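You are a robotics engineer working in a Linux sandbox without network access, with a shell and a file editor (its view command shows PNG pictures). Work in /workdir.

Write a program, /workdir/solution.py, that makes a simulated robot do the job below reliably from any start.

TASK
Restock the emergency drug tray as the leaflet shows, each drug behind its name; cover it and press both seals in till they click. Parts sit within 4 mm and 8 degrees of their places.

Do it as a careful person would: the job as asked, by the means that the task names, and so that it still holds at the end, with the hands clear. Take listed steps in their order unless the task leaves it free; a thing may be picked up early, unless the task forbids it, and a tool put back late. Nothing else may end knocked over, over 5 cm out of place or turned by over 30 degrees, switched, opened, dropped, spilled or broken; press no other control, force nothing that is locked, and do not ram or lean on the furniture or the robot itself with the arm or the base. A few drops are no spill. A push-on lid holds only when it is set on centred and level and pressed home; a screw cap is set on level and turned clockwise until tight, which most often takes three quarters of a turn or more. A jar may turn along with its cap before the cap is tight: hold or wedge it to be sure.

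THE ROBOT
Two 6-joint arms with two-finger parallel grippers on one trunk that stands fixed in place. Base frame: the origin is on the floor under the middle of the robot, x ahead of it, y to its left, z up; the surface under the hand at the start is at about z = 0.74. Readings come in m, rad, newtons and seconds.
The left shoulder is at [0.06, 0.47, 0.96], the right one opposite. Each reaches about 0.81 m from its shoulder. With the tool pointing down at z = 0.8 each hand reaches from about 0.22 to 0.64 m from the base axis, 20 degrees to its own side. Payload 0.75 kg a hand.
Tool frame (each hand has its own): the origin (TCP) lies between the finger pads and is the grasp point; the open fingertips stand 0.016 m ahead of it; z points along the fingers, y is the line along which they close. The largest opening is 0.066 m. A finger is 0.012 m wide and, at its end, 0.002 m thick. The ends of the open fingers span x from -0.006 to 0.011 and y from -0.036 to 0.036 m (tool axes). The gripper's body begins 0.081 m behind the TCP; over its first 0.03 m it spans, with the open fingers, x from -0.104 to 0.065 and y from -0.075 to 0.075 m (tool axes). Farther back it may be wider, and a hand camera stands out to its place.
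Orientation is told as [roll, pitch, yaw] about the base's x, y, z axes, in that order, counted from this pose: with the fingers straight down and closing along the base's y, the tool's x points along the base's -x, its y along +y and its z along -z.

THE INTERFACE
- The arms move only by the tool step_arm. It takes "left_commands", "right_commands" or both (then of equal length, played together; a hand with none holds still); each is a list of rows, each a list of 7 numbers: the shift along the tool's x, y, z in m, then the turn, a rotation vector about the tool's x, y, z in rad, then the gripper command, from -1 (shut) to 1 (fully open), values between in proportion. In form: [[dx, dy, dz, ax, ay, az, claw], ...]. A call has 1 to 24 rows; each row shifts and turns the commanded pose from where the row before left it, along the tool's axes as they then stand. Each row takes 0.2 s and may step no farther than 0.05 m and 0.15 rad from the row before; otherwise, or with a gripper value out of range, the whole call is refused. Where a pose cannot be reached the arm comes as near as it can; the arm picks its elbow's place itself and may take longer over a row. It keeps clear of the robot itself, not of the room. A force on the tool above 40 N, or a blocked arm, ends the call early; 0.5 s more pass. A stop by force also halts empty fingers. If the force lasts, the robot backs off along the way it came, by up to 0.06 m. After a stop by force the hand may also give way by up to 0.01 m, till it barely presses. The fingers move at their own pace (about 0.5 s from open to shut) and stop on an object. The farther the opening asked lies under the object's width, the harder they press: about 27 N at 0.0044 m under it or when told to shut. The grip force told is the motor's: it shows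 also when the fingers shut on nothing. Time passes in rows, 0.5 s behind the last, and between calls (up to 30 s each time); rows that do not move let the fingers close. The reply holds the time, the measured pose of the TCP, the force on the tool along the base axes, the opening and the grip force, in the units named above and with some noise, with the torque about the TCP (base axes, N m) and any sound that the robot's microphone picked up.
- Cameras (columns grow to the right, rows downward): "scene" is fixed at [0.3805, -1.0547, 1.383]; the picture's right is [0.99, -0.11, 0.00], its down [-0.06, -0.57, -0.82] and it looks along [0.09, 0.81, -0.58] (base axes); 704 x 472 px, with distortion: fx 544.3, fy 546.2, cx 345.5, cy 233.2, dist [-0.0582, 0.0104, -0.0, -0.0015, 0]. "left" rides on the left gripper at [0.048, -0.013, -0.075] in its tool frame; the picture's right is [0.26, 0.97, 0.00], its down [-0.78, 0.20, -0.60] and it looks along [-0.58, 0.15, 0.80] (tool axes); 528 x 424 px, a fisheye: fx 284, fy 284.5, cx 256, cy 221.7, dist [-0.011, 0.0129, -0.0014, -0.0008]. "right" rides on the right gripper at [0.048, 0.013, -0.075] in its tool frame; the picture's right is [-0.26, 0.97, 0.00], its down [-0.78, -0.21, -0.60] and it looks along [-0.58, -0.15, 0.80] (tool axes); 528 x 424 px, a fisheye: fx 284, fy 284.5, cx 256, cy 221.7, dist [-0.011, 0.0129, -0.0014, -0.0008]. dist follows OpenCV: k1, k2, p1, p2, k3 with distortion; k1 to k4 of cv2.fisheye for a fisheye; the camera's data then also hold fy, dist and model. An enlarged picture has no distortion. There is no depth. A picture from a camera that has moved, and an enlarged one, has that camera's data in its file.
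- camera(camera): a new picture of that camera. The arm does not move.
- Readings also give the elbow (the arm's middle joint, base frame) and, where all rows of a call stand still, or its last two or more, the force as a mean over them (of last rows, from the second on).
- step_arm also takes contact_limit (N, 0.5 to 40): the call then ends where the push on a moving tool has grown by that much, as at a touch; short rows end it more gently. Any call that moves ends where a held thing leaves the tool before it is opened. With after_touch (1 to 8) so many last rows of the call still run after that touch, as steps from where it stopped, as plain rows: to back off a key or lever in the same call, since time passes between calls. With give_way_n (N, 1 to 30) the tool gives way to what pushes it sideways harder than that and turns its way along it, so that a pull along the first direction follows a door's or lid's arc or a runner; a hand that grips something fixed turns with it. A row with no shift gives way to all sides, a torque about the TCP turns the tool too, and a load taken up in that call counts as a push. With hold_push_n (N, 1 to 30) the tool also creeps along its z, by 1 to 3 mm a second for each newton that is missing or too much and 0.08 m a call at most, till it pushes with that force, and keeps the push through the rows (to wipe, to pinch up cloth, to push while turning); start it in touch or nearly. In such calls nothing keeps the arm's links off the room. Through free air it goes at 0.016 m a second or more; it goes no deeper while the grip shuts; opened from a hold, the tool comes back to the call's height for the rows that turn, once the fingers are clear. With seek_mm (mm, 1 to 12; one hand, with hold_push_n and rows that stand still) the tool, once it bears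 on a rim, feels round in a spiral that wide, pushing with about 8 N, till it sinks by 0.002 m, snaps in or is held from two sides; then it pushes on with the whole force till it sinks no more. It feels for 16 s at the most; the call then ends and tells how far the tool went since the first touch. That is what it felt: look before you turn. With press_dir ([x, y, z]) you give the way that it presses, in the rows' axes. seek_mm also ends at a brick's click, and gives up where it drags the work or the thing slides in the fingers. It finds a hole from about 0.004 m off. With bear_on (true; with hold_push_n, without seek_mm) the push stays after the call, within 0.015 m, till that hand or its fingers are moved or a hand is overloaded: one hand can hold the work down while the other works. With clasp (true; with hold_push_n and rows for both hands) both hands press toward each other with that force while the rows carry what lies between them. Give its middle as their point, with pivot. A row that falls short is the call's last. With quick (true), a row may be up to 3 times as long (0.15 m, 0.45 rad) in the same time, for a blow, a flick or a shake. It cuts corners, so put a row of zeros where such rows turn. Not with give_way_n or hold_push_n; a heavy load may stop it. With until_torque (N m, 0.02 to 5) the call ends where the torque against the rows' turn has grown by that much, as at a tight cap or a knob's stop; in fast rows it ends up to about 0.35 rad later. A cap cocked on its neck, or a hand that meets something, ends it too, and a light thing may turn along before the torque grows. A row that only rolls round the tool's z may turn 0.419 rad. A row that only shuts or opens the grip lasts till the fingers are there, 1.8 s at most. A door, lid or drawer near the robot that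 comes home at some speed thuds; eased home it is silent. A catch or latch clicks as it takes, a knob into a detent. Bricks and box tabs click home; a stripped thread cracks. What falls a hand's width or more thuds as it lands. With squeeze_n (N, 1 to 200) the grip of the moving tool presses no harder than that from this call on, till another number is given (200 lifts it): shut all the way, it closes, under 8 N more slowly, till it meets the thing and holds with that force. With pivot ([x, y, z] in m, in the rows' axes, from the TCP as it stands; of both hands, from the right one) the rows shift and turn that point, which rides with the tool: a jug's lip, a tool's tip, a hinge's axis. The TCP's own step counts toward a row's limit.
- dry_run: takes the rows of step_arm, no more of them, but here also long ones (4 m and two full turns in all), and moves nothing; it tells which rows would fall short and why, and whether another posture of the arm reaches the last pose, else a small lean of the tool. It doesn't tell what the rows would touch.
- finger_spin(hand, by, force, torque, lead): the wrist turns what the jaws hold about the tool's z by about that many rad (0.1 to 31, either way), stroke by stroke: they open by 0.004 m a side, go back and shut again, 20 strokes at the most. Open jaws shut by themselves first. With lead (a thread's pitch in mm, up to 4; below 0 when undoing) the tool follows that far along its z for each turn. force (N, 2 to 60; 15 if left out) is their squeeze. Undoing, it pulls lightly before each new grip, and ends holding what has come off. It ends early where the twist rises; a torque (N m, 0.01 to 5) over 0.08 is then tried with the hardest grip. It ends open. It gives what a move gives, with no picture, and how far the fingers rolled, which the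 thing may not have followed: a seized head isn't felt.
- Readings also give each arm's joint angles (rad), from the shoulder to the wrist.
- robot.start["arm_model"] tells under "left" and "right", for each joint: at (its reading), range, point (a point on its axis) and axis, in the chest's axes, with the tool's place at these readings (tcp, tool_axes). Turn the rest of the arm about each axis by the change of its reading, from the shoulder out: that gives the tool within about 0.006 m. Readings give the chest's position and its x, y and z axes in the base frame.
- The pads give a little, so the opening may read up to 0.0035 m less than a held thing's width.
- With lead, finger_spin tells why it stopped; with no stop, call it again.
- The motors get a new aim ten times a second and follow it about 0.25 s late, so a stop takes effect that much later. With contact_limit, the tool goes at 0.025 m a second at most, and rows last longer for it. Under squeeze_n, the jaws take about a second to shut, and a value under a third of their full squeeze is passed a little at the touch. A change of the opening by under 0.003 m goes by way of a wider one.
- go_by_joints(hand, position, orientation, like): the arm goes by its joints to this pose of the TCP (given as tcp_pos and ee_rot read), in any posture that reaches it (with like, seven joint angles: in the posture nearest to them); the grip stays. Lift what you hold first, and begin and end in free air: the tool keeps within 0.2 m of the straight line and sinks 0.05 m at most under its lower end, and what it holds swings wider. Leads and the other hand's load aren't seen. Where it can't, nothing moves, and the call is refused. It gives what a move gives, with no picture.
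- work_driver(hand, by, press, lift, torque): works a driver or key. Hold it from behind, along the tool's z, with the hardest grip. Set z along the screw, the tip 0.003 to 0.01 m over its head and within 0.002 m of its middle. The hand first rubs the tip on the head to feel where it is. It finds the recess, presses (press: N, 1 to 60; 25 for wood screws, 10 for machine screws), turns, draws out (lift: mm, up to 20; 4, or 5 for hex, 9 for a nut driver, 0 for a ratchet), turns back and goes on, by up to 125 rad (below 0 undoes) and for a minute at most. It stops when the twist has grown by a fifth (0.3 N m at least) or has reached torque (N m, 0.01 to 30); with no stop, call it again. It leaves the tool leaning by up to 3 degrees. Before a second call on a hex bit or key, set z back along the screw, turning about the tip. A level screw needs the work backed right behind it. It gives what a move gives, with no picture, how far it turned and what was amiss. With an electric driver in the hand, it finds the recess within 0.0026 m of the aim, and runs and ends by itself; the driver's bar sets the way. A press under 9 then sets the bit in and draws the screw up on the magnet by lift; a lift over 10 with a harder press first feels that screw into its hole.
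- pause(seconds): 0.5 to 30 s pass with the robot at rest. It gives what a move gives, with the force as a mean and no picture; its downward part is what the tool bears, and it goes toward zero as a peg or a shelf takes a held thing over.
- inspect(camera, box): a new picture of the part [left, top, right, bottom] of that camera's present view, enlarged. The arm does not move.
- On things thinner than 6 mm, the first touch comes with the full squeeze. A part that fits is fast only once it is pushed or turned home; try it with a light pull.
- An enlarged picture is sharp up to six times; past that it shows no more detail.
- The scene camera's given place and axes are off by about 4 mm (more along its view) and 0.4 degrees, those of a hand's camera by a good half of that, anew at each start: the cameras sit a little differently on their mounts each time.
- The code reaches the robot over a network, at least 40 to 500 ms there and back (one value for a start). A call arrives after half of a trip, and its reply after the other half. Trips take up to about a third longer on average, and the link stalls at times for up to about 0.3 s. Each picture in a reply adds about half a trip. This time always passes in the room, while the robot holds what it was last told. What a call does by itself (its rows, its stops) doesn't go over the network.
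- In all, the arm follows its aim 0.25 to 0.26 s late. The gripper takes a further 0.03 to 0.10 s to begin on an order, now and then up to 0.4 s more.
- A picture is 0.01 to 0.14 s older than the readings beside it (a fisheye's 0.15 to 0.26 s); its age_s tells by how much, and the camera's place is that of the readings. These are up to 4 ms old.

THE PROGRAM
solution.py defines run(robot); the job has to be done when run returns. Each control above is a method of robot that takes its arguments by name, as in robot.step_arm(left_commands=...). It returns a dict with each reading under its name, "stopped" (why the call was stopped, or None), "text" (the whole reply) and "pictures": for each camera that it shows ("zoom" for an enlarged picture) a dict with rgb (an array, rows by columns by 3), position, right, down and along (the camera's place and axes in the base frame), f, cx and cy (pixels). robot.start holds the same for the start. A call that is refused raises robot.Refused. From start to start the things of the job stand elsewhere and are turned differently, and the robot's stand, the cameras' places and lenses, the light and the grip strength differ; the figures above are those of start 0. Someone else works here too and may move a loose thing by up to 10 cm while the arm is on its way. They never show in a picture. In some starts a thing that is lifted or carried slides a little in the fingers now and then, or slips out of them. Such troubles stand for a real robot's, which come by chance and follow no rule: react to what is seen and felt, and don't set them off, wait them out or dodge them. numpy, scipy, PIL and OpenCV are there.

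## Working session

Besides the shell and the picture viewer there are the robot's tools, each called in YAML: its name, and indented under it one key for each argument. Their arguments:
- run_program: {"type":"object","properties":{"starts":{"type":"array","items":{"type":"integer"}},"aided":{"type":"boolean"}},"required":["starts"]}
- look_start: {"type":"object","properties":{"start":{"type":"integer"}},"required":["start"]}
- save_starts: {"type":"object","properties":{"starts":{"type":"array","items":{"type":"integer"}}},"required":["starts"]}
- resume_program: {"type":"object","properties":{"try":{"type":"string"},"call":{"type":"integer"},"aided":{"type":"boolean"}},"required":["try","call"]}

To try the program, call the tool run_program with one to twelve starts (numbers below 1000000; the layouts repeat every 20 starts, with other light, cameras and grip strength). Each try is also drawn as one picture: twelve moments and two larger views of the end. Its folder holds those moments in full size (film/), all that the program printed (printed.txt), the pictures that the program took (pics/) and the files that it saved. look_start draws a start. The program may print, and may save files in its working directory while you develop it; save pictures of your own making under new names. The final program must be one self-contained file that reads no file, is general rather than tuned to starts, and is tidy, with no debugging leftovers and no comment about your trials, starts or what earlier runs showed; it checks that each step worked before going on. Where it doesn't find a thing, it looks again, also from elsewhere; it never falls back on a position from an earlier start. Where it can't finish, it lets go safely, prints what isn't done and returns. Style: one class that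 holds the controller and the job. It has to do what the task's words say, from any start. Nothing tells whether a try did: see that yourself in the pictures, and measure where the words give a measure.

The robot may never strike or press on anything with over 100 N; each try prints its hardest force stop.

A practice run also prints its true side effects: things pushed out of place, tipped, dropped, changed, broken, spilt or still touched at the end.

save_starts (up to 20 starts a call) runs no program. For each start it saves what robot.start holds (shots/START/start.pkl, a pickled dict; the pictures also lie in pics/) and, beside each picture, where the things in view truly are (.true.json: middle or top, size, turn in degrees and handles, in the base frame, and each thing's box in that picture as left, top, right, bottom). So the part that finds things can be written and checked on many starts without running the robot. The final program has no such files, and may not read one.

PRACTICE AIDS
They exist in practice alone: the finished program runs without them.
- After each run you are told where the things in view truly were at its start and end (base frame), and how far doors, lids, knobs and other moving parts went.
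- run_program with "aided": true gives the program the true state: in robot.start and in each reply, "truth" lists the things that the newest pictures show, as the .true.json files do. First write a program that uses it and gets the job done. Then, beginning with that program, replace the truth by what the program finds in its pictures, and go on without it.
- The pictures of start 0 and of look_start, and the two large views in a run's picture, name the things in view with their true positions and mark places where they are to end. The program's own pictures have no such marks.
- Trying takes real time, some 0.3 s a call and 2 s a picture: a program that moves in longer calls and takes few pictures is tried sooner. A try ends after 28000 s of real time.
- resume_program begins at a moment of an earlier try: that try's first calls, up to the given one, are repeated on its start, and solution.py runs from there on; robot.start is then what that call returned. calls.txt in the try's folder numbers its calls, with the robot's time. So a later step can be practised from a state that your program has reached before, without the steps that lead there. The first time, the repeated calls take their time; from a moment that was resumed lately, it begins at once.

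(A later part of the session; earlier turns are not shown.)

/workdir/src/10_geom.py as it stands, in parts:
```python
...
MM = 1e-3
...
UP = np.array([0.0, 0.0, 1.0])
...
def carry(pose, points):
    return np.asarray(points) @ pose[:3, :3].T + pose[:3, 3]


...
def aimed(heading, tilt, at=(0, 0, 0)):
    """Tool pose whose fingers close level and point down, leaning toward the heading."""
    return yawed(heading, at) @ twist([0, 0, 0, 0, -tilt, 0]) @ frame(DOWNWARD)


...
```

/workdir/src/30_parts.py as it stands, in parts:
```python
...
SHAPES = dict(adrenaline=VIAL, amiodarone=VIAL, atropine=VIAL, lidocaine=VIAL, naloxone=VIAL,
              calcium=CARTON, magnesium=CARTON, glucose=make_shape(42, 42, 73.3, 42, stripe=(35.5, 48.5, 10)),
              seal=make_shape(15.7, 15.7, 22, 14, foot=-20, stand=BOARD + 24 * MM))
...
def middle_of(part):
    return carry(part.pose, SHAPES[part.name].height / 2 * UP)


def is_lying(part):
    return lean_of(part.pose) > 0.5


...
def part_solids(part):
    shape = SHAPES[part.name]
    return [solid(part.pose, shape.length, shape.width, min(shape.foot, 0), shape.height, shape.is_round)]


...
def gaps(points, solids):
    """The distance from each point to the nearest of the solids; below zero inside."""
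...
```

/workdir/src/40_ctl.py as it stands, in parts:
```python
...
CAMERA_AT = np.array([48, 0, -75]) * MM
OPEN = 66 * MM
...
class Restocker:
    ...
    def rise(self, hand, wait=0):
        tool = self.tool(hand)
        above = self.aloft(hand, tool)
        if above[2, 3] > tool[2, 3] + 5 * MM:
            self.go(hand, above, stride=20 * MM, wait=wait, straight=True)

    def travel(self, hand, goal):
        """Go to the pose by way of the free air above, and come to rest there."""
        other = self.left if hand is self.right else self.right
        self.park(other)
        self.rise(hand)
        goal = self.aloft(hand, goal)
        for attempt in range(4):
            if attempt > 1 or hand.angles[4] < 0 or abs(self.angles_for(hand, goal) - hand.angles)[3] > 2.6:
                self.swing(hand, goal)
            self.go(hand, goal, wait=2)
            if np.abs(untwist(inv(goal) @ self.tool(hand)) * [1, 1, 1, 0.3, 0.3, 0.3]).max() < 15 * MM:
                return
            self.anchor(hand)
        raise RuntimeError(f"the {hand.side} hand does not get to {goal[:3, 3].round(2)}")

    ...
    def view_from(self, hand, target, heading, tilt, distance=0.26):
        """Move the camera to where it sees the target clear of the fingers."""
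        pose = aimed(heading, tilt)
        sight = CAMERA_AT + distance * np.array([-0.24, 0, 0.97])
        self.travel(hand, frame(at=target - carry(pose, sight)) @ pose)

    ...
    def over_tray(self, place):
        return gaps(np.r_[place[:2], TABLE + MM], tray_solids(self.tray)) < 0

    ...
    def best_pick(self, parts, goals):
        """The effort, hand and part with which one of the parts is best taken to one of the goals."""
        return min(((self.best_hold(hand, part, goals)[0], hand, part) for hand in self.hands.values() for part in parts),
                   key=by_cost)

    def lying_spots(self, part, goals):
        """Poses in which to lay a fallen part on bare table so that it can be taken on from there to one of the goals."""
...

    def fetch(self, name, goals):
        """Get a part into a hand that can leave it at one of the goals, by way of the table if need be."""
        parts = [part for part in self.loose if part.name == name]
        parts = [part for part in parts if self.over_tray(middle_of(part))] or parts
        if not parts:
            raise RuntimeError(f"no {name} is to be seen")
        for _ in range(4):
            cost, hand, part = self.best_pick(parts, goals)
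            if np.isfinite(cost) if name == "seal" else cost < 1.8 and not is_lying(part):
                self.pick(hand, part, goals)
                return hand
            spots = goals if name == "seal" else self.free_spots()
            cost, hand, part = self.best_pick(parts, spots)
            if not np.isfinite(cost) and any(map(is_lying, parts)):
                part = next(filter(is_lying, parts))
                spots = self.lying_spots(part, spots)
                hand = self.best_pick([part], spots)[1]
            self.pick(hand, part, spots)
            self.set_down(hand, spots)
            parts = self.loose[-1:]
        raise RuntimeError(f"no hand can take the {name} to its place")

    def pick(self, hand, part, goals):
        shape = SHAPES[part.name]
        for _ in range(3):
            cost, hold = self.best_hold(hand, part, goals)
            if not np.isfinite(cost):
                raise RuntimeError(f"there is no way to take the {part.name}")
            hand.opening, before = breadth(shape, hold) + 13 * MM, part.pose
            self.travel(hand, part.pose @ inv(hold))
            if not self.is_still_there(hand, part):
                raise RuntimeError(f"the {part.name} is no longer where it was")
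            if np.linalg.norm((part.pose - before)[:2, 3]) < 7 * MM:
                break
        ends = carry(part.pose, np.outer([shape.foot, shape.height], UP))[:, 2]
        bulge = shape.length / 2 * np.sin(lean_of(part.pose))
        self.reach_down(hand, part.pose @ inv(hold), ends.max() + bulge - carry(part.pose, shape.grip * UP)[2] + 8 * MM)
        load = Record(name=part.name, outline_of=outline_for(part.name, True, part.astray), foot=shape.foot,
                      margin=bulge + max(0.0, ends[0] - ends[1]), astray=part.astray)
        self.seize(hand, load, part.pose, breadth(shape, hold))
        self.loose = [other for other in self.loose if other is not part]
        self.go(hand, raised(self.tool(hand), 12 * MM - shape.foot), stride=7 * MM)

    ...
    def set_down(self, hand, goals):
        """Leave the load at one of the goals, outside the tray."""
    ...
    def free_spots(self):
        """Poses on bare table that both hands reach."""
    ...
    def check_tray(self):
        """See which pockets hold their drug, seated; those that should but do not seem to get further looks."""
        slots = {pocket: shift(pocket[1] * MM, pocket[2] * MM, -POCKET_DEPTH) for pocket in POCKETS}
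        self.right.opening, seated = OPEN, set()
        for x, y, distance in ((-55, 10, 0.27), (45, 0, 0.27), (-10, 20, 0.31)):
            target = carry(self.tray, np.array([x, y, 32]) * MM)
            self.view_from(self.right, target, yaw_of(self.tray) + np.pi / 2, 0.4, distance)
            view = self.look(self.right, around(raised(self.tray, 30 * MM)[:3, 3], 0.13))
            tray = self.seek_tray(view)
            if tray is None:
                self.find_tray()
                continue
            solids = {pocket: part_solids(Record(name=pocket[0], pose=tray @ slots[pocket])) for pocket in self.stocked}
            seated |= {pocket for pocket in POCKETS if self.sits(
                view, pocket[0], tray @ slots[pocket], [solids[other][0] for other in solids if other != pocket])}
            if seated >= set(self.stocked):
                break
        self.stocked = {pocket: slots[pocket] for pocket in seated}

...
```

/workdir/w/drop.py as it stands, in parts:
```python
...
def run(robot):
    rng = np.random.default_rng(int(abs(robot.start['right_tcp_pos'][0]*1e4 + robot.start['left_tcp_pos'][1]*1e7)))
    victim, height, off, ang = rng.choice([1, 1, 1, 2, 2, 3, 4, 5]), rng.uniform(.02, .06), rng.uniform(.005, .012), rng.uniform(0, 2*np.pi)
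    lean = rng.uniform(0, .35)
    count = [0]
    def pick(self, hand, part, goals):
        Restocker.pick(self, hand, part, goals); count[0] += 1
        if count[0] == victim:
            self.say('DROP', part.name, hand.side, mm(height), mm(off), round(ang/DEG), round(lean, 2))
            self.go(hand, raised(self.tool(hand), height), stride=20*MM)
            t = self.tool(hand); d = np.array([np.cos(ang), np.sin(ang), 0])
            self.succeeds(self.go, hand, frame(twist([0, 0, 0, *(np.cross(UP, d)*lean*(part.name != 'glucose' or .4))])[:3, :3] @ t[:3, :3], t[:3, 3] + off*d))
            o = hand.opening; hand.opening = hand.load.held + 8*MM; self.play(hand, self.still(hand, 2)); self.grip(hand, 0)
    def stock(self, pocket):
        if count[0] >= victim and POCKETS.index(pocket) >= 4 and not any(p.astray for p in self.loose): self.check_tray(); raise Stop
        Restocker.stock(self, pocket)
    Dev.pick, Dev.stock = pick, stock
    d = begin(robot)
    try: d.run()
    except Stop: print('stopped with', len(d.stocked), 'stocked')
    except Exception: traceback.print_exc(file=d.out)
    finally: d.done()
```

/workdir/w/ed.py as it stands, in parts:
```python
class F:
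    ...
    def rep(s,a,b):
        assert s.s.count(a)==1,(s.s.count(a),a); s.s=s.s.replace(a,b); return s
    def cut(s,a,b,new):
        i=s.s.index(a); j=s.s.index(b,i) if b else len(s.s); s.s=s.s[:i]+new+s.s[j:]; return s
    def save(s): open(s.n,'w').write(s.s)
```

```bash
cd /workdir; for s in 0 1 3 4 5 6 28; do echo == $s; grep -E "TROUBLE|NOTE|ASTRAY|DROP|MISSING" runs/022_start$s/out.txt | cut -c1-220; done; for s in 2 29 7; do echo == $s; grep -vE "^  |sight" runs/022_start$s/out.txt | grep -v "^ *File" | cut -c1-230 | tail -45; done
```

```text
== 0
    self.say('seize' + ' ASTRAY' * load.astray, hand.side, load.name, mm(pose[:3, 3]), 'tilt', round(np.sign(-t[2, 0])*np.arccos(-t[2, 2]), 2), 'head', round(heading_of(t), 2), 'gap', mm(self.gap(hand)), 'moved', mm((sel
== 1
    self.say('seize' + ' ASTRAY' * load.astray, hand.side, load.name, mm(pose[:3, 3]), 'tilt', round(np.sign(-t[2, 0])*np.arccos(-t[2, 2]), 2), 'head', round(heading_of(t), 2), 'gap', mm(self.gap(hand)), 'moved', mm((sel
== 3
    self.say('seize' + ' ASTRAY' * load.astray, hand.side, load.name, mm(pose[:3, 3]), 'tilt', round(np.sign(-t[2, 0])*np.arccos(-t[2, 2]), 2), 'head', round(heading_of(t), 2), 'gap', mm(self.gap(hand)), 'moved', mm((sel
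== 4
[ 33 t73 v12] DROP glucose right 56.1 8.7 134 0.18
[ 37 t78 v12] TROUBLE the glucose slipped out of the fingers | succeeds work fill_tray stock fetch grip play
[ 66 t136 v25] ASTRAY glucose [540.4  36.8 769.8] lean 108 head -15 worth 90
[ 66 t136 v25] MISSING ['magnesium']
    self.say('seize' + ' ASTRAY' * load.astray, hand.side, load.name, mm(pose[:3, 3]), 'tilt', round(np.sign(-t[2, 0])*np.arccos(-t[2, 2]), 2), 'head', round(heading_of(t), 2), 'gap', mm(self.gap(hand)), 'moved', mm((sel
== 5
    self.say('seize' + ' ASTRAY' * load.astray, hand.side, load.name, mm(pose[:3, 3]), 'tilt', round(np.sign(-t[2, 0])*np.arccos(-t[2, 2]), 2), 'head', round(heading_of(t), 2), 'gap', mm(self.gap(hand)), 'moved', mm((sel
== 6
    self.say('seize' + ' ASTRAY' * load.astray, hand.side, load.name, mm(pose[:3, 3]), 'tilt', round(np.sign(-t[2, 0])*np.arccos(-t[2, 2]), 2), 'head', round(heading_of(t), 2), 'gap', mm(self.gap(hand)), 'moved', mm((sel
== 28
    self.say('seize' + ' ASTRAY' * load.astray, hand.side, load.name, mm(pose[:3, 3]), 'tilt', round(np.sign(-t[2, 0])*np.arccos(-t[2, 2]), 2), 'head', round(heading_of(t), 2), 'gap', mm(self.gap(hand)), 'moved', mm((sel
== 2
[ 18 t35 v9] left [-0.24  0.14 -0.01 -0.4   0.86  3.44] [ 0.1 -0.1  0.4] [ 0.05 -0.17  0.  ] [-0.6  0.5  0.5] [-0.14 -0.07 -0.01] seat [-4.1  0.7  6.3] [ 0.2 -0.   0.1]
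[ 18 t35 v9] right [ 0.18 -0.21 -0.19  0.78 -0.62 -4.28] [-0.1  0.1 -2.1] [ 0.02  0.21 -0.  ] [0.3 0.1 0.3] [-0.01 -0.02 -0.01] seat [ 2.8  2.1 -1.8] [-0.   0.1  0. ]
[ 18 t35 v9] tray [ 500.7 -257.2  774. ] -89.7
[ 22 t44 v11] survey gluc[501, 131, 745] gluc[502, 56, 745] magn[572, 56, 746] nalo[384, 84, 741] nalo[439, 29, 739] amio[328, -24, 744] amio[436, 139, 747] lido[328, 83, 739] lido[383, 30, 743] adre[328, 30, 743] adre[437, 86, 74
[ 28 t61 v12]   home [ 0.8 -1.2 -2.5] [0.7 0.  0.4]
[ 29 t63 v12]   glide [ 1.2 -0.7  1. ] F [0.0, 1.7, 2.8]
[ 30 t64 v12] seize right glucose [501.9  56.3 745.8] tilt 0.6 head 0.87 gap 40.4 moved [ 0.2 -0.  -0.2]
[ 34 t70 v13]   load 1 124 0.94 [ 0.  -0.2 -0.1] [ 0.2  0.1 -0. ]
[ 34 t70 v13]   tray 96 1.0 [-0.4 -0.   0.1] [-0.   0.1  0.1]
[ 36 t73 v14]   load 1 117 0.89 [ 0.  0. -0.] [ 0. -0. -0.]
[ 36 t73 v14]   tray 110 1.0 [-0.1 -0.1  0. ] [ 0.  -0.1 -0.1]
[ 38 t78 v14]   home [-1.8  2.6  0.3] [-0.  -0.4 -0.4]
[ 39 t79 v14]   glide [ 0.2 -0.7  0.1] F [1.1, 0.6, 1.3]
[ 39 t79 v14] inserted glucose head 0.87
[ 40 t81 v14]   glide [ 1.3 -0.6  0.6] F [0.2, 1.0, 1.9]
[ 50 t103 v16]   home [ 2.4 -1.9  3. ] [-0.5 -0.1 -1.4]
[ 51 t105 v16]   glide [ 0.1 -1.2  0.2] F [0.7, 0.4, 1.9]
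[ 52 t107 v16] seize left glucose [501.7 130.7 745.5] tilt 0.3 head -0.53 gap 40.7 moved [ 0.4  0.  -0.3]
[ 53 t108 v16] DROP glucose left 47.9 6.6 308 0.35
[ 57 t114 v16] TROUBLE the glucose slipped out of the fingers | succeeds work fill_tray stock fetch grip play
[ 62 t121 v17] check 1 views 1
[ 62 t121 v17]   sits gl134/0.94/1.7 - - - - - am12/0.12/5.5! - - - ad26/0.26/2.6! - ad26/0.25/2.6! - - -
[ 88 t173 v29] survey calc[594, 138, 744] nalo[382, 86, 745] nalo[439, 33, 744] amio[438, 142, 744] amio[328, -23, 746] lido[327, 86, 745] lido[383, 32, 744] adre[327, 32, 744] adre[383, -22, 744] adre[438, 87, 745] atro[327, 140,
[ 88 t173 v29] ASTRAY glucose [542.5  99.  766. ] lean 94 head 7 worth 89
[ 93 t204 v31]   ASTRAY look True 145 0.67 [ 6.3 -0.8  2.7] [ 1.5 -2.3  0.1]
[ 96 t211 v31]   home [ 7.7 -7.3 20.9] [ 7.9 -7.3 20.3]
[ 96 t211 v31] TROUBLE something is in the left hand's way | succeeds work fill_tray stock fetch pick reach_down home_in
[101 t219 v32] check 1 views 1
[101 t219 v32]   sits gl133/0.94/1.9 - - - - - am12/0.12/5.3! - - - - - - - - -
[127 t271 v44] survey calc[594, 138, 744] nalo[382, 86, 745] nalo[439, 32, 744] amio[438, 141, 744] amio[328, -23, 746] lido[327, 85, 745] lido[383, 32, 745] adre[327, 31, 745] adre[438, 87, 745] adre[383, -22, 744] atro[382, 141,
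[127 t271 v44] ASTRAY glucose [543.7  99.3 765. ] lean 94 head 7 worth 100
[132 t300 v46]   ASTRAY look True 146 0.67 [ 5.1 -1.3  1.4] [ 1.5 -1.9  0.1]
[135 t307 v46]   home [-0.2 -1.9 -1.5] [ 0.6 -0.9  0.6]
[136 t309 v46]   glide [ 0.5 -1.3  0.3] F [0.9, 0.4, 2.2]
[137 t311 v46] seize ASTRAY left glucose [508.6  93.6 762.1] tilt 0.45 head 0.1 gap 41.0 moved [-0.5  0.2 -0.4]
[142 t320 v47]   load 37 88 0.62 [-7.5  0.1 -5.8] [-0.1  1.1  0. ]
[145 t327 v47]   ASTRAY set down [270.8 -78.  761. ] lean 90 tilt 0.51 head -0.4
[149 t339 v48]   ASTRAY look True 185 0.81 [1.  3.  0.1] [ 0.5 -1.5 -0. ]
[151 t343 v48]   home [-0.6  1.  -0.5]
[152 t345 v48]   glide [ 0.2  1.6 -0.9] F [-5.6, -3.5, 2.7]
Traceback (most recent call last):
TypeError: can't multiply sequence by non-int of type 'numpy.bool'
[153 t347 v48] real 465 cpu 89
== 29
[ 18 t34 v9] left [ 0.62  0.12 -0.59 -0.03 -0.85 -0.2 ] [-0.2 -0.5 -1.8] [-0.04  0.15  0.02] [-0.6  0.9  0.5] [-0.1   0.06  0.  ] seat [-0.3  0.8 -0.1] [0.2 0.2 0.2]
[ 18 t34 v9] right [-0.31 -0.55 -0.02 -0.78  1.96 -2.84] [ 0.2  0.5 -4.4] [-0.3   0.38 -0.02] [ 0.6 -0.   0.4] [ 0.09 -0.1  -0.01] seat [-1.2 -0.3 -3.8] [-0.1 -0.  -0. ]
[ 18 t34 v9] tray [ 449.3 -248.5  774. ] -92.5
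[ 22 t41 v11] survey gluc[503, 47, 745] gluc[504, 123, 745] magn[573, 46, 746] nalo[385, 78, 741] nalo[439, 21, 739] amio[328, -30, 743] amio[439, 132, 747] lido[329, 79, 743] lido[384, 24, 743] adre[328, 25, 743] adre[438, 78, 74
[ 28 t57 v12]   home [-0.1  2.9 -0.7] [-0.6 -0.  -0.9]
[ 29 t59 v12]   glide [-0.2 -1.4  0.6] F [0.4, 1.8, 2.5]
[ 30 t60 v12] seize right glucose [502.1  48.4 746.8] tilt 0.52 head 0.87 gap 40.7 moved [-0.1 -0.1 -0.3]
[ 34 t65 v13]   load 1 120 0.91 [-0.3 -0.2 -0.5] [0.2 0.7 0. ]
[ 34 t65 v13]   tray 135 1.0 [-0.7 -0.2  0.5] [0.  0.  0.1]
[ 36 t68 v14]   load 1 124 0.94 [0.1 0.1 0.2] [ 0.3  0.  -0. ]
[ 36 t68 v14]   tray 143 1.0 [ 0.  -0.4 -0.3] [ 0.  0. -0.]
[ 41 t78 v14]   home [-1.5  0.1  0.5] [ 1.  -0.5 -0.2] [ 1.   1.1 -0.1] [ 1.5 -0.3  0.5] [0.5 0.4 0.2]
[ 42 t79 v14]   glide [0.2 0.5 0. ] F [1.4, 0.6, 1.6]
[ 42 t79 v14] inserted glucose head 0.83
[ 43 t80 v14]   glide [-0.   1.   0.9] F [0.8, 0.0, 2.1]
[ 55 t104 v16]   home [ 0.1 -2.2  0. ] [ 0.9 -1.6  2.6] [-0.3 -2.2  1.9] [-1.7  0.6  0.9]
[ 56 t106 v16]   glide [ 0.1 -0.4  0.5] F [-0.1, 0.2, 2.4]
[ 57 t107 v16] seize left glucose [503.4 121.6 745.4] tilt 0.3 head -0.53 gap 40.9 moved [ 0.1  0.3 -0.3]
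[ 58 t108 v16] DROP glucose left 40.2 8.9 256 0.02
[ 62 t114 v16] TROUBLE the glucose slipped out of the fingers | succeeds work fill_tray stock fetch grip play
[ 67 t120 v17] check 1 views 1
[ 67 t120 v17]   sits gl101/0.71/2.0 - - - - - am13/0.13/5.3! - - - ad26/0.27/2.5! - ad26/0.26/2.6! - - -
[ 93 t166 v29] survey calc[580, 120, 745] nalo[383, 81, 745] nalo[438, 26, 745] amio[440, 135, 744] amio[326, -28, 747] lido[327, 81, 746] lido[382, 26, 745] adre[327, 27, 745] adre[381, -28, 746] adre[438, 80, 745] atro[384, 136,
[ 93 t166 v29] ASTRAY glucose [545.1 143.3 767.4] lean 106 head 49 worth 108
[ 96 t179 v30] TROUBLE there is no way to take the glucose | succeeds work fill_tray stock fetch pick
[100 t195 v31] check 1 views 1
[100 t195 v31]   sits gl95/0.67/2.2 - - - - - am12/0.12/5.5! - - - ad26/0.27/2.5! - ad26/0.26/2.6! - - -
[126 t241 v43] survey calc[579, 120, 745] nalo[383, 81, 745] nalo[438, 26, 745] amio[440, 136, 744] amio[326, -28, 747] lido[327, 81, 746] lido[382, 26, 745] adre[326, 27, 745] adre[381, -28, 746] adre[438, 80, 745] atro[384, 136,
[126 t241 v43] ASTRAY glucose [546.6 143.7 766.1] lean 105 head 49 worth 117
[129 t254 v44] TROUBLE there is no way to take the glucose | succeeds work fill_tray stock fetch pick
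[133 t269 v45] check 1 views 1
[133 t269 v45]   sits gl107/0.75/2.3 - - - - - am12/0.12/6.1! - - - - - ad26/0.26/2.6! - - -
[159 t316 v57] survey calc[579, 119, 745] nalo[383, 80, 745] nalo[438, 26, 744] amio[440, 135, 744] amio[326, -28, 747] lido[327, 81, 746] lido[382, 26, 745] adre[327, 27, 745] adre[381, -28, 746] adre[438, 80, 745] atro[384, 136,
[159 t316 v57] ASTRAY glucose [544.8 143.5 768. ] lean 106 head 49 worth 103
[162 t327 v58] TROUBLE there is no way to take the glucose | succeeds work fill_tray stock fetch pick
[164 t339 v58] real 494 cpu 103
== 7
[ 18 t37 v9] left [ 0.35 -0.19 -0.33 -3.66  0.09 -0.69] [-0.1 -0.4 -3.6] [-0.16  0.42  0.01] [-0.1  0.3  0.1] [-0.01  0.17  0.  ] seat [ 3.2  0.4 -3.2] [-0.  -0.1  0.1]
[ 18 t37 v9] right [-0.16 -0.26 -0.32  3.18 -3.06 -0.68] [ 0.1  0.4 -1.9] [ 0.19  0.36 -0.01] [-1.1 -0.3  0.2] [-0.02 -0.02 -0.  ] seat [-1.4  3.2 -0.6] [-0.1 -0.2 -0. ]
[ 18 t37 v9] tray [ 475.4 -243.4  774. ] -87.5
[ 22 t45 v11] survey gluc[510, 61, 745] gluc[509, 136, 745] magn[580, 61, 746] nalo[390, 90, 745] nalo[446, 34, 740] amio[444, 144, 748] amio[336, -20, 744] lido[335, 89, 742] lido[391, 35, 743] adre[336, 35, 744] adre[391, -18, 7
[ 28 t62 v12]   home [0.6 2.9 2.4] [ 1.1 -0.1 -0.3]
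[ 29 t64 v12]   glide [ 1.4 -0.7 -0.5] F [1.3, 0.9, 2.3]
[ 30 t65 v12] seize right glucose [509.8  62.2 746.2] tilt 0.6 head 0.87 gap 40.9 moved [ 0.1  0.2 -0.3]
[ 34 t71 v13]   load 1 119 0.9 [-0.3 -0.4  0.2] [-0.3  0.4 -0. ]
[ 34 t71 v13]   tray 112 1.0 [-0.8 -0.7 -0.1] [-0.   0.1  0.2]
[ 36 t74 v14]   load 1 116 0.88 [ 0.3 -0.3 -2.8] [-0.2 -0.3 -0. ]
[ 36 t74 v14]   tray 112 0.99 [-0.1 -0.   0.2] [0.  0.1 0. ]
[ 39 t81 v14]   home [-0.7  2.4  0.9] [-0.4  0.7 -0.3] [-0.4  0.6 -0. ]
[ 40 t82 v14]   glide [0.3 0.4 0.3] F [1.0, 0.4, 2.2]
[ 40 t82 v14] inserted glucose head 1.09
[ 41 t83 v14]   glide [0.2 0.5 1.1] F [0.9, 1.7, 2.5]
[ 51 t105 v16]   home [-0.9 -3.6  2.7] [ 0.2 -0.9  0.1]
[ 52 t107 v16]   glide [-1.5 -0.3  0.4] F [1.2, -1.6, 3.1]
[ 53 t109 v16] seize left glucose [509.  135.9 744.9] tilt 0.3 head -0.53 gap 41.2 moved [ 0.8  0.4 -0.8]
[ 54 t110 v16] DROP glucose left 28.2 11.6 217 0.34
[ 58 t115 v16] TROUBLE the glucose slipped out of the fingers | succeeds work fill_tray stock fetch grip play
[ 60 t116 v16] NOTE None ['heard: crash']
[ 63 t123 v17] check 1 views 1
[ 63 t123 v17]   sits gl129/0.91/1.3 - - - - - - - - - ad26/0.25/2.6! - ad26/0.25/2.6! - - -
[ 89 t172 v29] survey nalo[391, 91, 745] nalo[447, 38, 745] amio[446, 147, 744] amio[336, -19, 748] lido[335, 90, 746] lido[391, 37, 745] adre[336, 36, 745] adre[391, -18, 746] adre[446, 92, 745] atro[390, 146, 745] atro[335, 146,
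[ 89 t172 v29] ASTRAY calcium [629.1 138.1 756.7] lean 97 head 5 worth 107
[ 89 t172 v29] MISSING ['glucose']
[ 89 t172 v29] TROUBLE no glucose is to be seen | succeeds work fill_tray stock fetch
[ 92 t187 v30] check 1 views 1
[ 92 t187 v30]   sits gl125/0.88/1.2 - - - - - - - - - ad26/0.25/2.6! - ad26/0.25/2.6! - - -
[118 t237 v42] survey nalo[391, 91, 745] nalo[447, 38, 744] amio[446, 147, 744] amio[336, -19, 749] lido[335, 90, 745] lido[391, 37, 745] adre[336, 36, 745] adre[446, 92, 745] adre[391, -18, 746] atro[335, 145, 745] atro[390, 146,
[118 t237 v42] ASTRAY calcium [629.3 138.2 756.5] lean 97 head 5 worth 104
[118 t237 v42] MISSING ['glucose']
[118 t237 v42] TROUBLE no glucose is to be seen | succeeds work fill_tray stock fetch
[121 t252 v43] check 1 views 1
[121 t252 v43]   sits gl127/0.89/1.3 - - - - - - - - - ad26/0.25/2.6! - ad26/0.25/2.6! - - -
[147 t302 v55] survey nalo[391, 92, 745] nalo[447, 38, 744] amio[446, 148, 744] amio[336, -19, 748] lido[335, 91, 746] lido[391, 37, 745] adre[336, 37, 745] adre[446, 92, 745] adre[391, -17, 746] atro[335, 146, 745] atro[390, 146,
[147 t302 v55] ASTRAY calcium [629.5 138.1 756.5] lean 97 head 5 worth 110
[147 t302 v55] MISSING ['glucose']
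[147 t302 v55] TROUBLE no glucose is to be seen | succeeds work fill_tray stock fetch
[149 t316 v55] real 445 cpu 83
```

```bash
cd /workdir; cat w/off.py w/tr.py w/lib.py w/sum.sh; cat mk.sh; cat w/full.py
```

```text
exec(open('w/lib.py').read()); exec(open('src/40_ctl.py').read())
def mm(p): return (np.asarray(p)*1e3).round().astype(int).tolist()
class Rb: pass
def ctl(run,views):
    r=Rb(); r.start=pickle.load(open(f'runs/{run}/start.pkl','rb')); d=Restocker(r)
    V=[lv(run,n) for n in views]
    for v in V: h=d.hands[v.side]; h.model=v.model_; h.mount=v.mount; v.hand=h
    d.tray=V[-1].tray; d.stocked=V[-1].stocked
    def free_spots():
        places=np.stack([*np.meshgrid(.34+np.arange(-.12,.121,.003),-.11+np.arange(-.12,.121,.003)),np.full((81,81),TABLE)],-1)
        d.relay=places,np.clip(-.062-places[...,1],0,1); return Restocker.free_spots(d)
    d.free_spots=free_spots
    return d,V
def descr(d,h,p,goals):
    c,hold=d.best_hold(h,p,goals)
    if not np.isfinite(c): return 'none'
    t=p.pose@inv(hold); g=d.best_goal(h,hold,breadth(SHAPES[p.name],hold),goals,p)[1]@inv(hold)
    sg=lambda t:np.sign(-t[2,0])*(np.pi-lean_of(t))
    return f'{h.side} c{c:.2f} pick {sg(t):.2f}/{heading_of(t)/DEG:.0f} goal {sg(g):.2f}/{heading_of(g)/DEG:.0f}'
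def plan(d,p):
    t0=time.time()
    spots=d.on_tray(d.spun(shift(-LUG,0,SEAL_SEAT+8*MM),0)) if p.name=='seal' else d.free_spots()
    c,h,_=d.best_pick([p],spots)
    if np.isfinite(c): return 'UP '+descr(d,h,p,spots)+f' t{time.time()-t0:.1f}'
    if not is_lying(p): return 'none'
    spots=d.lying_spots(p,spots); c,h,_=d.best_pick([p],spots)
    return 'LAY '+descr(d,h,p,spots)+f' ok{sum(np.isfinite(s[0]) for s in spots)} t{time.time()-t0:.1f}'
# usage: tr.py RUN/NAME ... : trouble pictures or views side by side
exec(open('w/lib.py').read())
ims=[]
for a in sys.argv[1:]:
    run,n=a.split('/')
    if n.isdigit(): im=bgr(lv(run,int(n)))
    else: im=np.ascontiguousarray(pickle.load(open(f'runs/{run}/{n}.pkl','rb'))['rgb'][...,::-1]).astype(np.uint8)
    ims.append(cv2.resize(im,(int(520*im.shape[1]/im.shape[0]),520),interpolation=cv2.INTER_AREA))
rows=[np.hstack(ims[k:k+3]) for k in range(0,len(ims),3)]; w=max(r.shape[1] for r in rows)
cv2.imwrite('w/a.png',np.vstack([np.pad(r,((0,0),(0,w-r.shape[1]),(0,0))) for r in rows]))
import sys,json,pickle,time,glob,os
sys.path.insert(0,'w')
exec(''.join(open(f).read() for f in sorted(glob.glob('src/[123]*.py'))))
from mont import mont
np.set_printoptions(linewidth=200,suppress=True,precision=2)
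def lv(run,n):
    d=pickle.load(open(f'runs/{run}/v{n:03d}.pkl','rb'))
    if d['picture']['rgb'].ndim<3: d['picture']['rgb']=cv2.imdecode(d['picture']['rgb'],1)
    v=make_view(d['picture'],d['gain'],d['pose'])
    for k in d:
        if k not in ('picture','pose'): setattr(v,k+'_'*(k=='model'),d[k])
    v.picture=d['picture']
    return v
def bgr(v): return np.ascontiguousarray(v.rgb[...,::-1])
def dots(im,v,X,col=(0,255,0),r=10):
    for p in project(v,X):
        if abs(p).max()<2000: cv2.circle(im,(int(p[0]*16),int(p[1]*16)),r,col,-1,cv2.LINE_AA,4)
    return im
def show(v,outline_of,pose,im=None):
    im=bgr(v) if im is None else im
    o=placed(pose,outline_of(carry(inv(pose),v.pose[:3,3]))); t,n,g,vis=find_edges(v,o,3); r=((project(v,o[:,:3])-t)*n).sum(1); g&=abs(r)<1.2
    dots(im,v,o[g,:3]); dots(im,v,o[~g&vis,:3],(255,0,255)); return im
def dimfit(views, make, p0, sig, reaches=(8,5,3,3), per_view=0.5e-3):
    """make(p, eye_world, k) -> world outline. Each view also gets a free small shift."""
    p0=np.array(p0,float); n=len(p0); x=np.zeros(n+3*len(views)); sig=np.r_[sig,[per_view]*(3*len(views))]
    def outl(x,k,counts=None):
        v=views[k]; o=make(p0+x[:n]*sig[:n], v.pose[:3,3], k).copy(); o[:,:3]+=x[n+3*k:n+3*k+3]*per_view; return o
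    for reach in reaches:
        F=[]
        for k,v in enumerate(views):
            o=outl(x,k); t,nn,g,vis=find_edges(v,o,reach); F.append((t,nn,g,len(o)))
        def res(x):
            r=[]
            for k,v in enumerate(views):
                o=outl(x,k); t,nn,g,L=F[k]
                assert len(o)==L
                r.append((((project(v,o[:,:3])-t)*nn).sum(1))[g])
            return np.r_[np.concatenate(r)/0.5, x]
        s=least_squares(res,x,loss='cauchy',f_scale=max(1,reach/2)); x=s.x
    r=res(x)[:-len(x)]*0.5
    cov=np.linalg.inv(s.jac.T@s.jac)
    print('n',len(r),'in',(abs(r)<1).sum(),'rms',np.sqrt(np.mean(r[abs(r)<1.5]**2)).round(2))
    return p0+x[:n]*sig[:n], np.sqrt(np.diag(cov))[:n]*sig[:n], [outl(x,k) for k in range(len(views))]
def showo(v,o,im=None):
    im=bgr(v) if im is None else im
    t,n,g,vis=find_edges(v,o,3); r=((project(v,o[:,:3])-t)*n).sum(1); g&=abs(r)<1.2
    dots(im,v,o[g,:3]); dots(im,v,o[~g&vis,:3],(255,0,255)); return im
def narc(m,r,tone,a,b,n=24,sign=1,up=None):
    an=a+(b-a)*(np.arange(n)+.5)/n; o=np.c_[np.cos(an),np.sin(an),np.zeros(n)]
    return edge(np.asarray(m)+r*o,np.cross(UP,o),sign*o if up is None else up,tone)
def nline(a,b,out,tone,n=10):
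    a,b=np.array(a,float),np.array(b,float); return edge(a+(b-a)*((np.arange(n)+.5)/n)[:,None],unit(b-a),out,tone)
def ncyl(c,eye,r,lo,hi,tone,parts):
    e=eye-np.r_[c[:2],0]; tw=np.arctan2(e[1],e[0]); h=np.arccos(min(r/np.hypot(*e[:2]),1)); P=[]; c=np.r_[c[:2],0]
    if 'top' in parts: P.append(narc(c+hi*UP,r,tone,tw+h,tw+2*np.pi-h))
    if 'foot' in parts: P.append(narc(c+lo*UP,r,tone,tw-h*.9,tw+h*.9,up=-UP))
    if 'brim' in parts: P.append(narc(c+hi*UP,r,tone,tw-h*.9,tw+h*.9,up=UP))
    if 'sides' in parts:
        for a in (tw-h,tw+h):
            o=np.array([np.cos(a),np.sin(a),0]); P.append(nline(c+r*o+lo*UP,c+r*o+hi*UP,o,tone,6))
    return np.vstack(P)
def ray(v,px):
    f=(np.array(px,float)-v.centre)/v.focal
    if v.model=='fisheye':
        r=np.linalg.norm(f); a=r
        for _ in range(10): a=r/fisheye_gain(a,v.dist)
        d=np.r_[f/r*np.sin(a),np.cos(a)]
    else: d=unit(np.r_[f,1])
    return v.pose[:3,:3]@d
def tri(*vp):
    A=np.zeros((3,3)); b=np.zeros(3)
    for v,p in vp:
        d=ray(v,p); M=np.eye(3)-np.outer(d,d); A+=M; b+=M@v.pose[:3,3]
    X=np.linalg.solve(A,b); return X,[np.linalg.norm(project(v,X)-p).round(1) for v,p in vp]
def onz(v,p,z):
    d=ray(v,p); return v.pose[:3,3]+d*(z-v.pose[2,3])/d[2]
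def start_view(s,side):
    st=pickle.load(open(f'shots/{s}/start.pkl','rb')); pic=st['pictures'][side]
    T=frame(Rotation.from_euler('xyz',st[side+'_ee_rot']).as_matrix()@DOWNWARD,st[side+'_tcp_pos'])
    P=frame(Rotation.from_matrix(np.array([pic['right'],pic['down'],pic['along']]).T).as_matrix(),pic['position'])
    v=make_view(pic,white_balance(pic['rgb']),P); v.tool=T; v.opening=st[side+'_opening']; return v
for d in runs/$1*; do echo == $d; grep -E "TROUBLE|NOTE|check|cover sits|bear|Error|real|\] seal" $d/out.txt | cut -c1-${2:-230}; done
cat src/[1-9]*.py w/dev.py w/${1:-exp}.py > solution.py && python3 -m py_compile solution.py
def run(robot):
    d = begin(robot)
    try: d.run()
    except Exception: traceback.print_exc(file=d.out)
    finally: d.done()
```

```bash
cd /workdir; python3 w/tr.py 022_start2/tr96 022_start2/31 022_start2/46 022_start29/tr96 022_start29/30 022_start4/25; sh mk.sh drop; grep "survey" runs/022_start2/out.txt | cut -c200-
```

```text
[328, 30, 743] adre[437, 86, 746] adre[383, -23, 745] atro[382, 139, 745] atro[327, 139, 742] atro[438, -22, 746] seal[570, -20, 768] seal[501, -21, 767] calc[571, 129, 747]
re[438, 87, 745] atro[327, 140, 745] atro[382, 141, 745] atro[438, -22, 745] magn[574, 57, 745] seal[503, -18, 767] seal[572, -17, 767] gluc[506, 94, 769]
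e[383, -22, 744] atro[382, 141, 744] atro[327, 140, 745] atro[440, -22, 743] seal[572, -18, 767] seal[503, -18, 767] magn[579, 54, 744] gluc[507, 95, 767]
```

View /workdir/w/a.png

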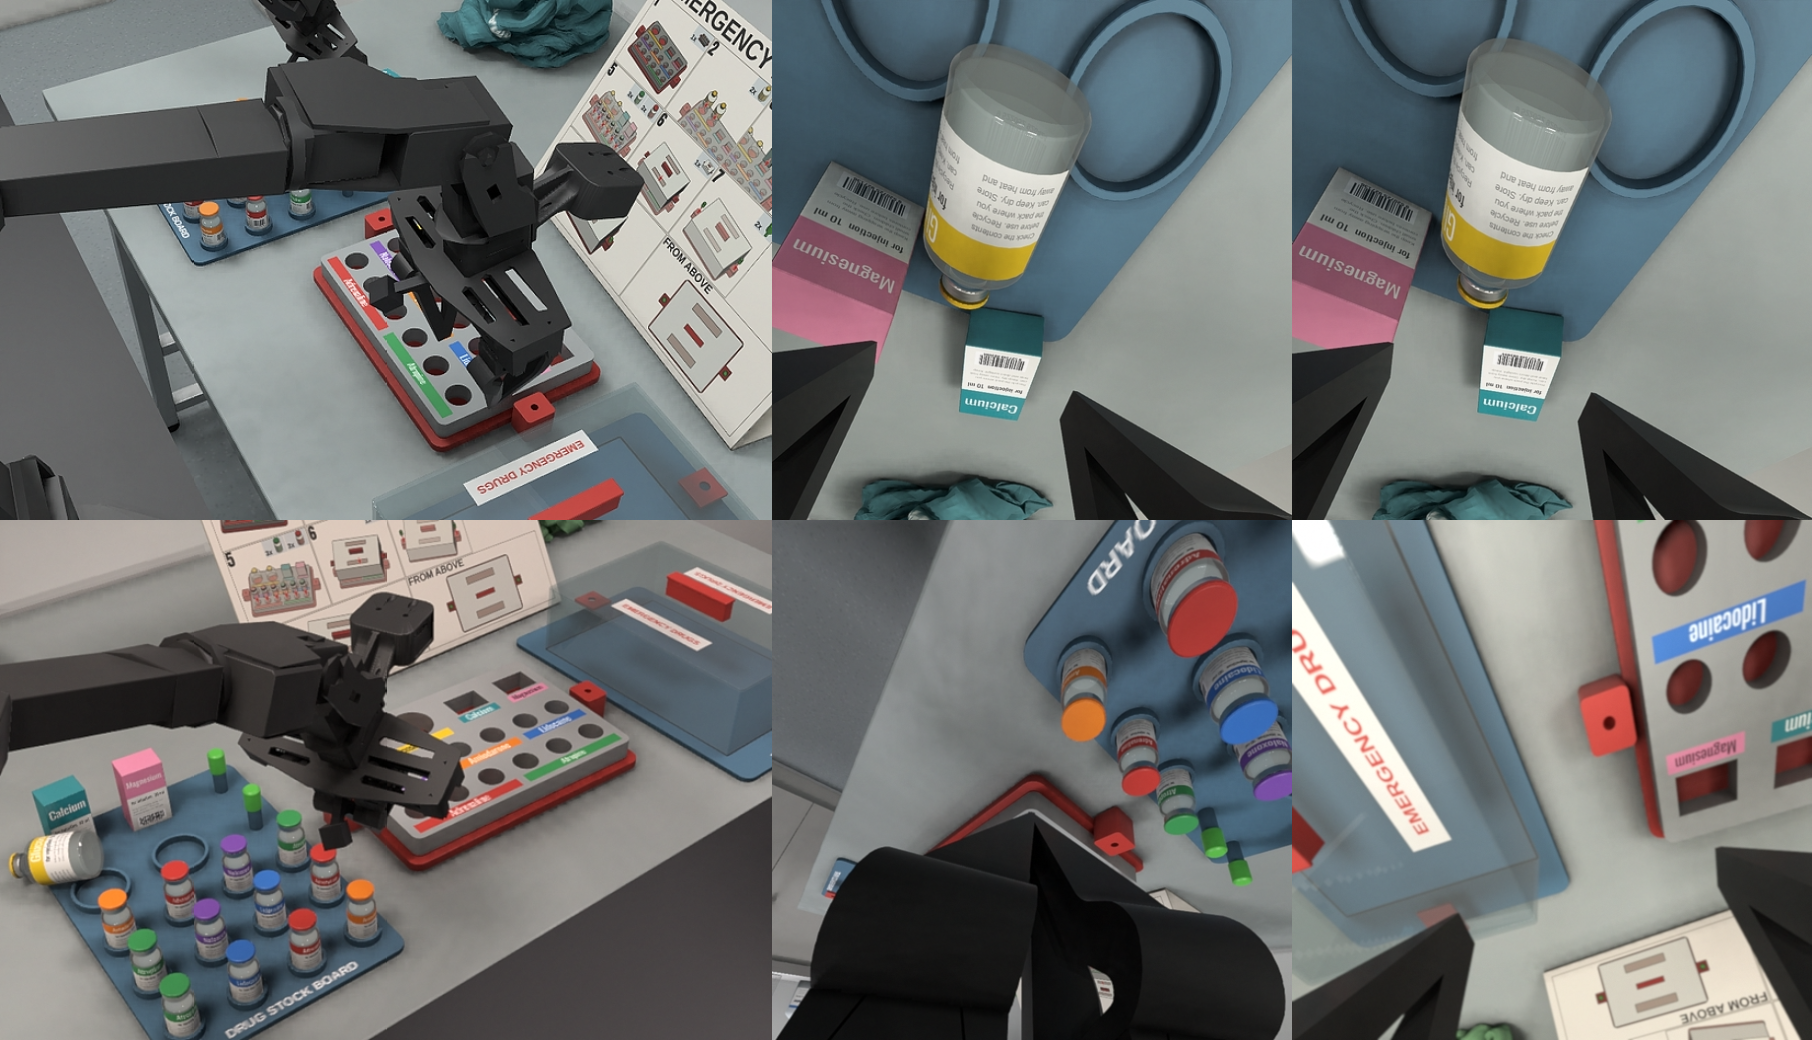

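```bash
cd /workdir; cat w/ed.py; cat > w/e1.py <<'EOF'
exec(open('w/ed.py').read())
f=F('src/40_ctl.py')
f.rep('''        pose = aimed(heading, tilt)
        sight = CAMERA_AT''','''        self.rise(hand)
        hand.opening = hand.opening if hand.load else OPEN
        pose = aimed(heading, tilt)
        sight = CAMERA_AT''')
f.rep('''        self.right.opening, seated = OPEN, set()
''','''        seated = set()
''')
f.cut('    def fetch(self, name, goals):','    def pick(self, hand, part, goals):','''    def fetch(self, name, goals):
        """Get a part into a hand that can leave it at one of the goals, by way of the table if need be."""
        parts = [part for part in self.loose if part.name == name]
        parts = [part for part in parts if self.over_tray(middle_of(part))] or parts
        if not parts:
            raise RuntimeError(f"no {name} is to be seen")
        for _ in range(6):
            cost, hand, part = self.best_pick(parts, goals)
            if np.isfinite(cost) if name == "seal" else cost < 1.8 and not is_lying(part):
                self.pick(hand, part, goals)
                return hand
            if self.move_on(parts, goals if name == "seal" else self.free_spots()):
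                parts = self.loose[-1:]
            elif not any(self.move_on([other], self.free_spots()) for other in self.neighbours(parts[0])):
                break
        raise RuntimeError(f"no hand can take the {name} to its place")

    def move_on(self, parts, spots):
        """Take one of the parts to one of the spots, or lay it so that this can be done next; tells if there was a way."""
        cost, hand, part = self.best_pick(parts, spots)
        if not np.isfinite(cost) and any(map(is_lying, parts)):
            part = next(filter(is_lying, parts))
            spots = self.lying_spots(part, spots)
            cost, hand, part = self.best_pick([part], spots)
        if np.isfinite(cost):
            self.pick(hand, part, spots)
            self.set_down(hand, spots)
        return np.isfinite(cost)

    def neighbours(self, part):
        """The loose drugs that may be in the fingers' way to this part, the nearest first."""
        near = [(gaps(carry(part.pose, SHAPES[part.name].grip * UP), part_solids(other)), other)
                for other in self.loose if other is not part and other.name != "seal"]
        return [other for gap, other in sorted(near, key=by_cost) if gap < 45 * MM]

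''')
f.save()
EOF
python3 w/e1.py; sed -i 's/rng.choice(\[1, 1, 1, 2, 2, 3, 4, 5\])/rng.choice([1, 1, 1, 2, 2, 3, 4, 5])/' w/drop.py; sh mk.sh drop; grep -n "view_from" src/40_ctl.py
```

```text
class F:
    def __init__(s,name): s.n='/workdir/'+name; s.s=open(s.n).read()
    def rep(s,a,b):
        assert s.s.count(a)==1,(s.s.count(a),a); s.s=s.s.replace(a,b); return s
    def cut(s,a,b,new):
        i=s.s.index(a); j=s.s.index(b,i) if b else len(s.s); s.s=s.s[:i]+new+s.s[j:]; return s
    def save(s): open(s.n,'w').write(s.s)
272:    def view_from(self, hand, target, heading, tilt, distance=0.26):
336:                self.view_from(self.right, middle, self.azimuth(self.right, middle) + heading, tilt, 0.25)
393:            self.view_from(self.right, np.array([x, y, FOAM]), heading, 0.15, 0.30)
437:            self.view_from(self.hands[side], np.array([x, y, BOARD + 40 * MM]), heading, tilt, 0.27)
678:            self.view_from(self.left, middle, -1.1, 0.45, 0.25)
749:            self.view_from(self.right, np.array([x, y, BOARD + COVER_HEIGHT]), heading, 0.1, 0.27)
786:        self.view_from(self.right, carry(self.tray, COVER_SEAT[:3, 3]), self.azimuth(self.right, self.tray[:3, 3]), 0.1, 0.24)
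858:            self.view_from(self.right, target, yaw_of(self.tray) + np.pi / 2, 0.4, distance)
```

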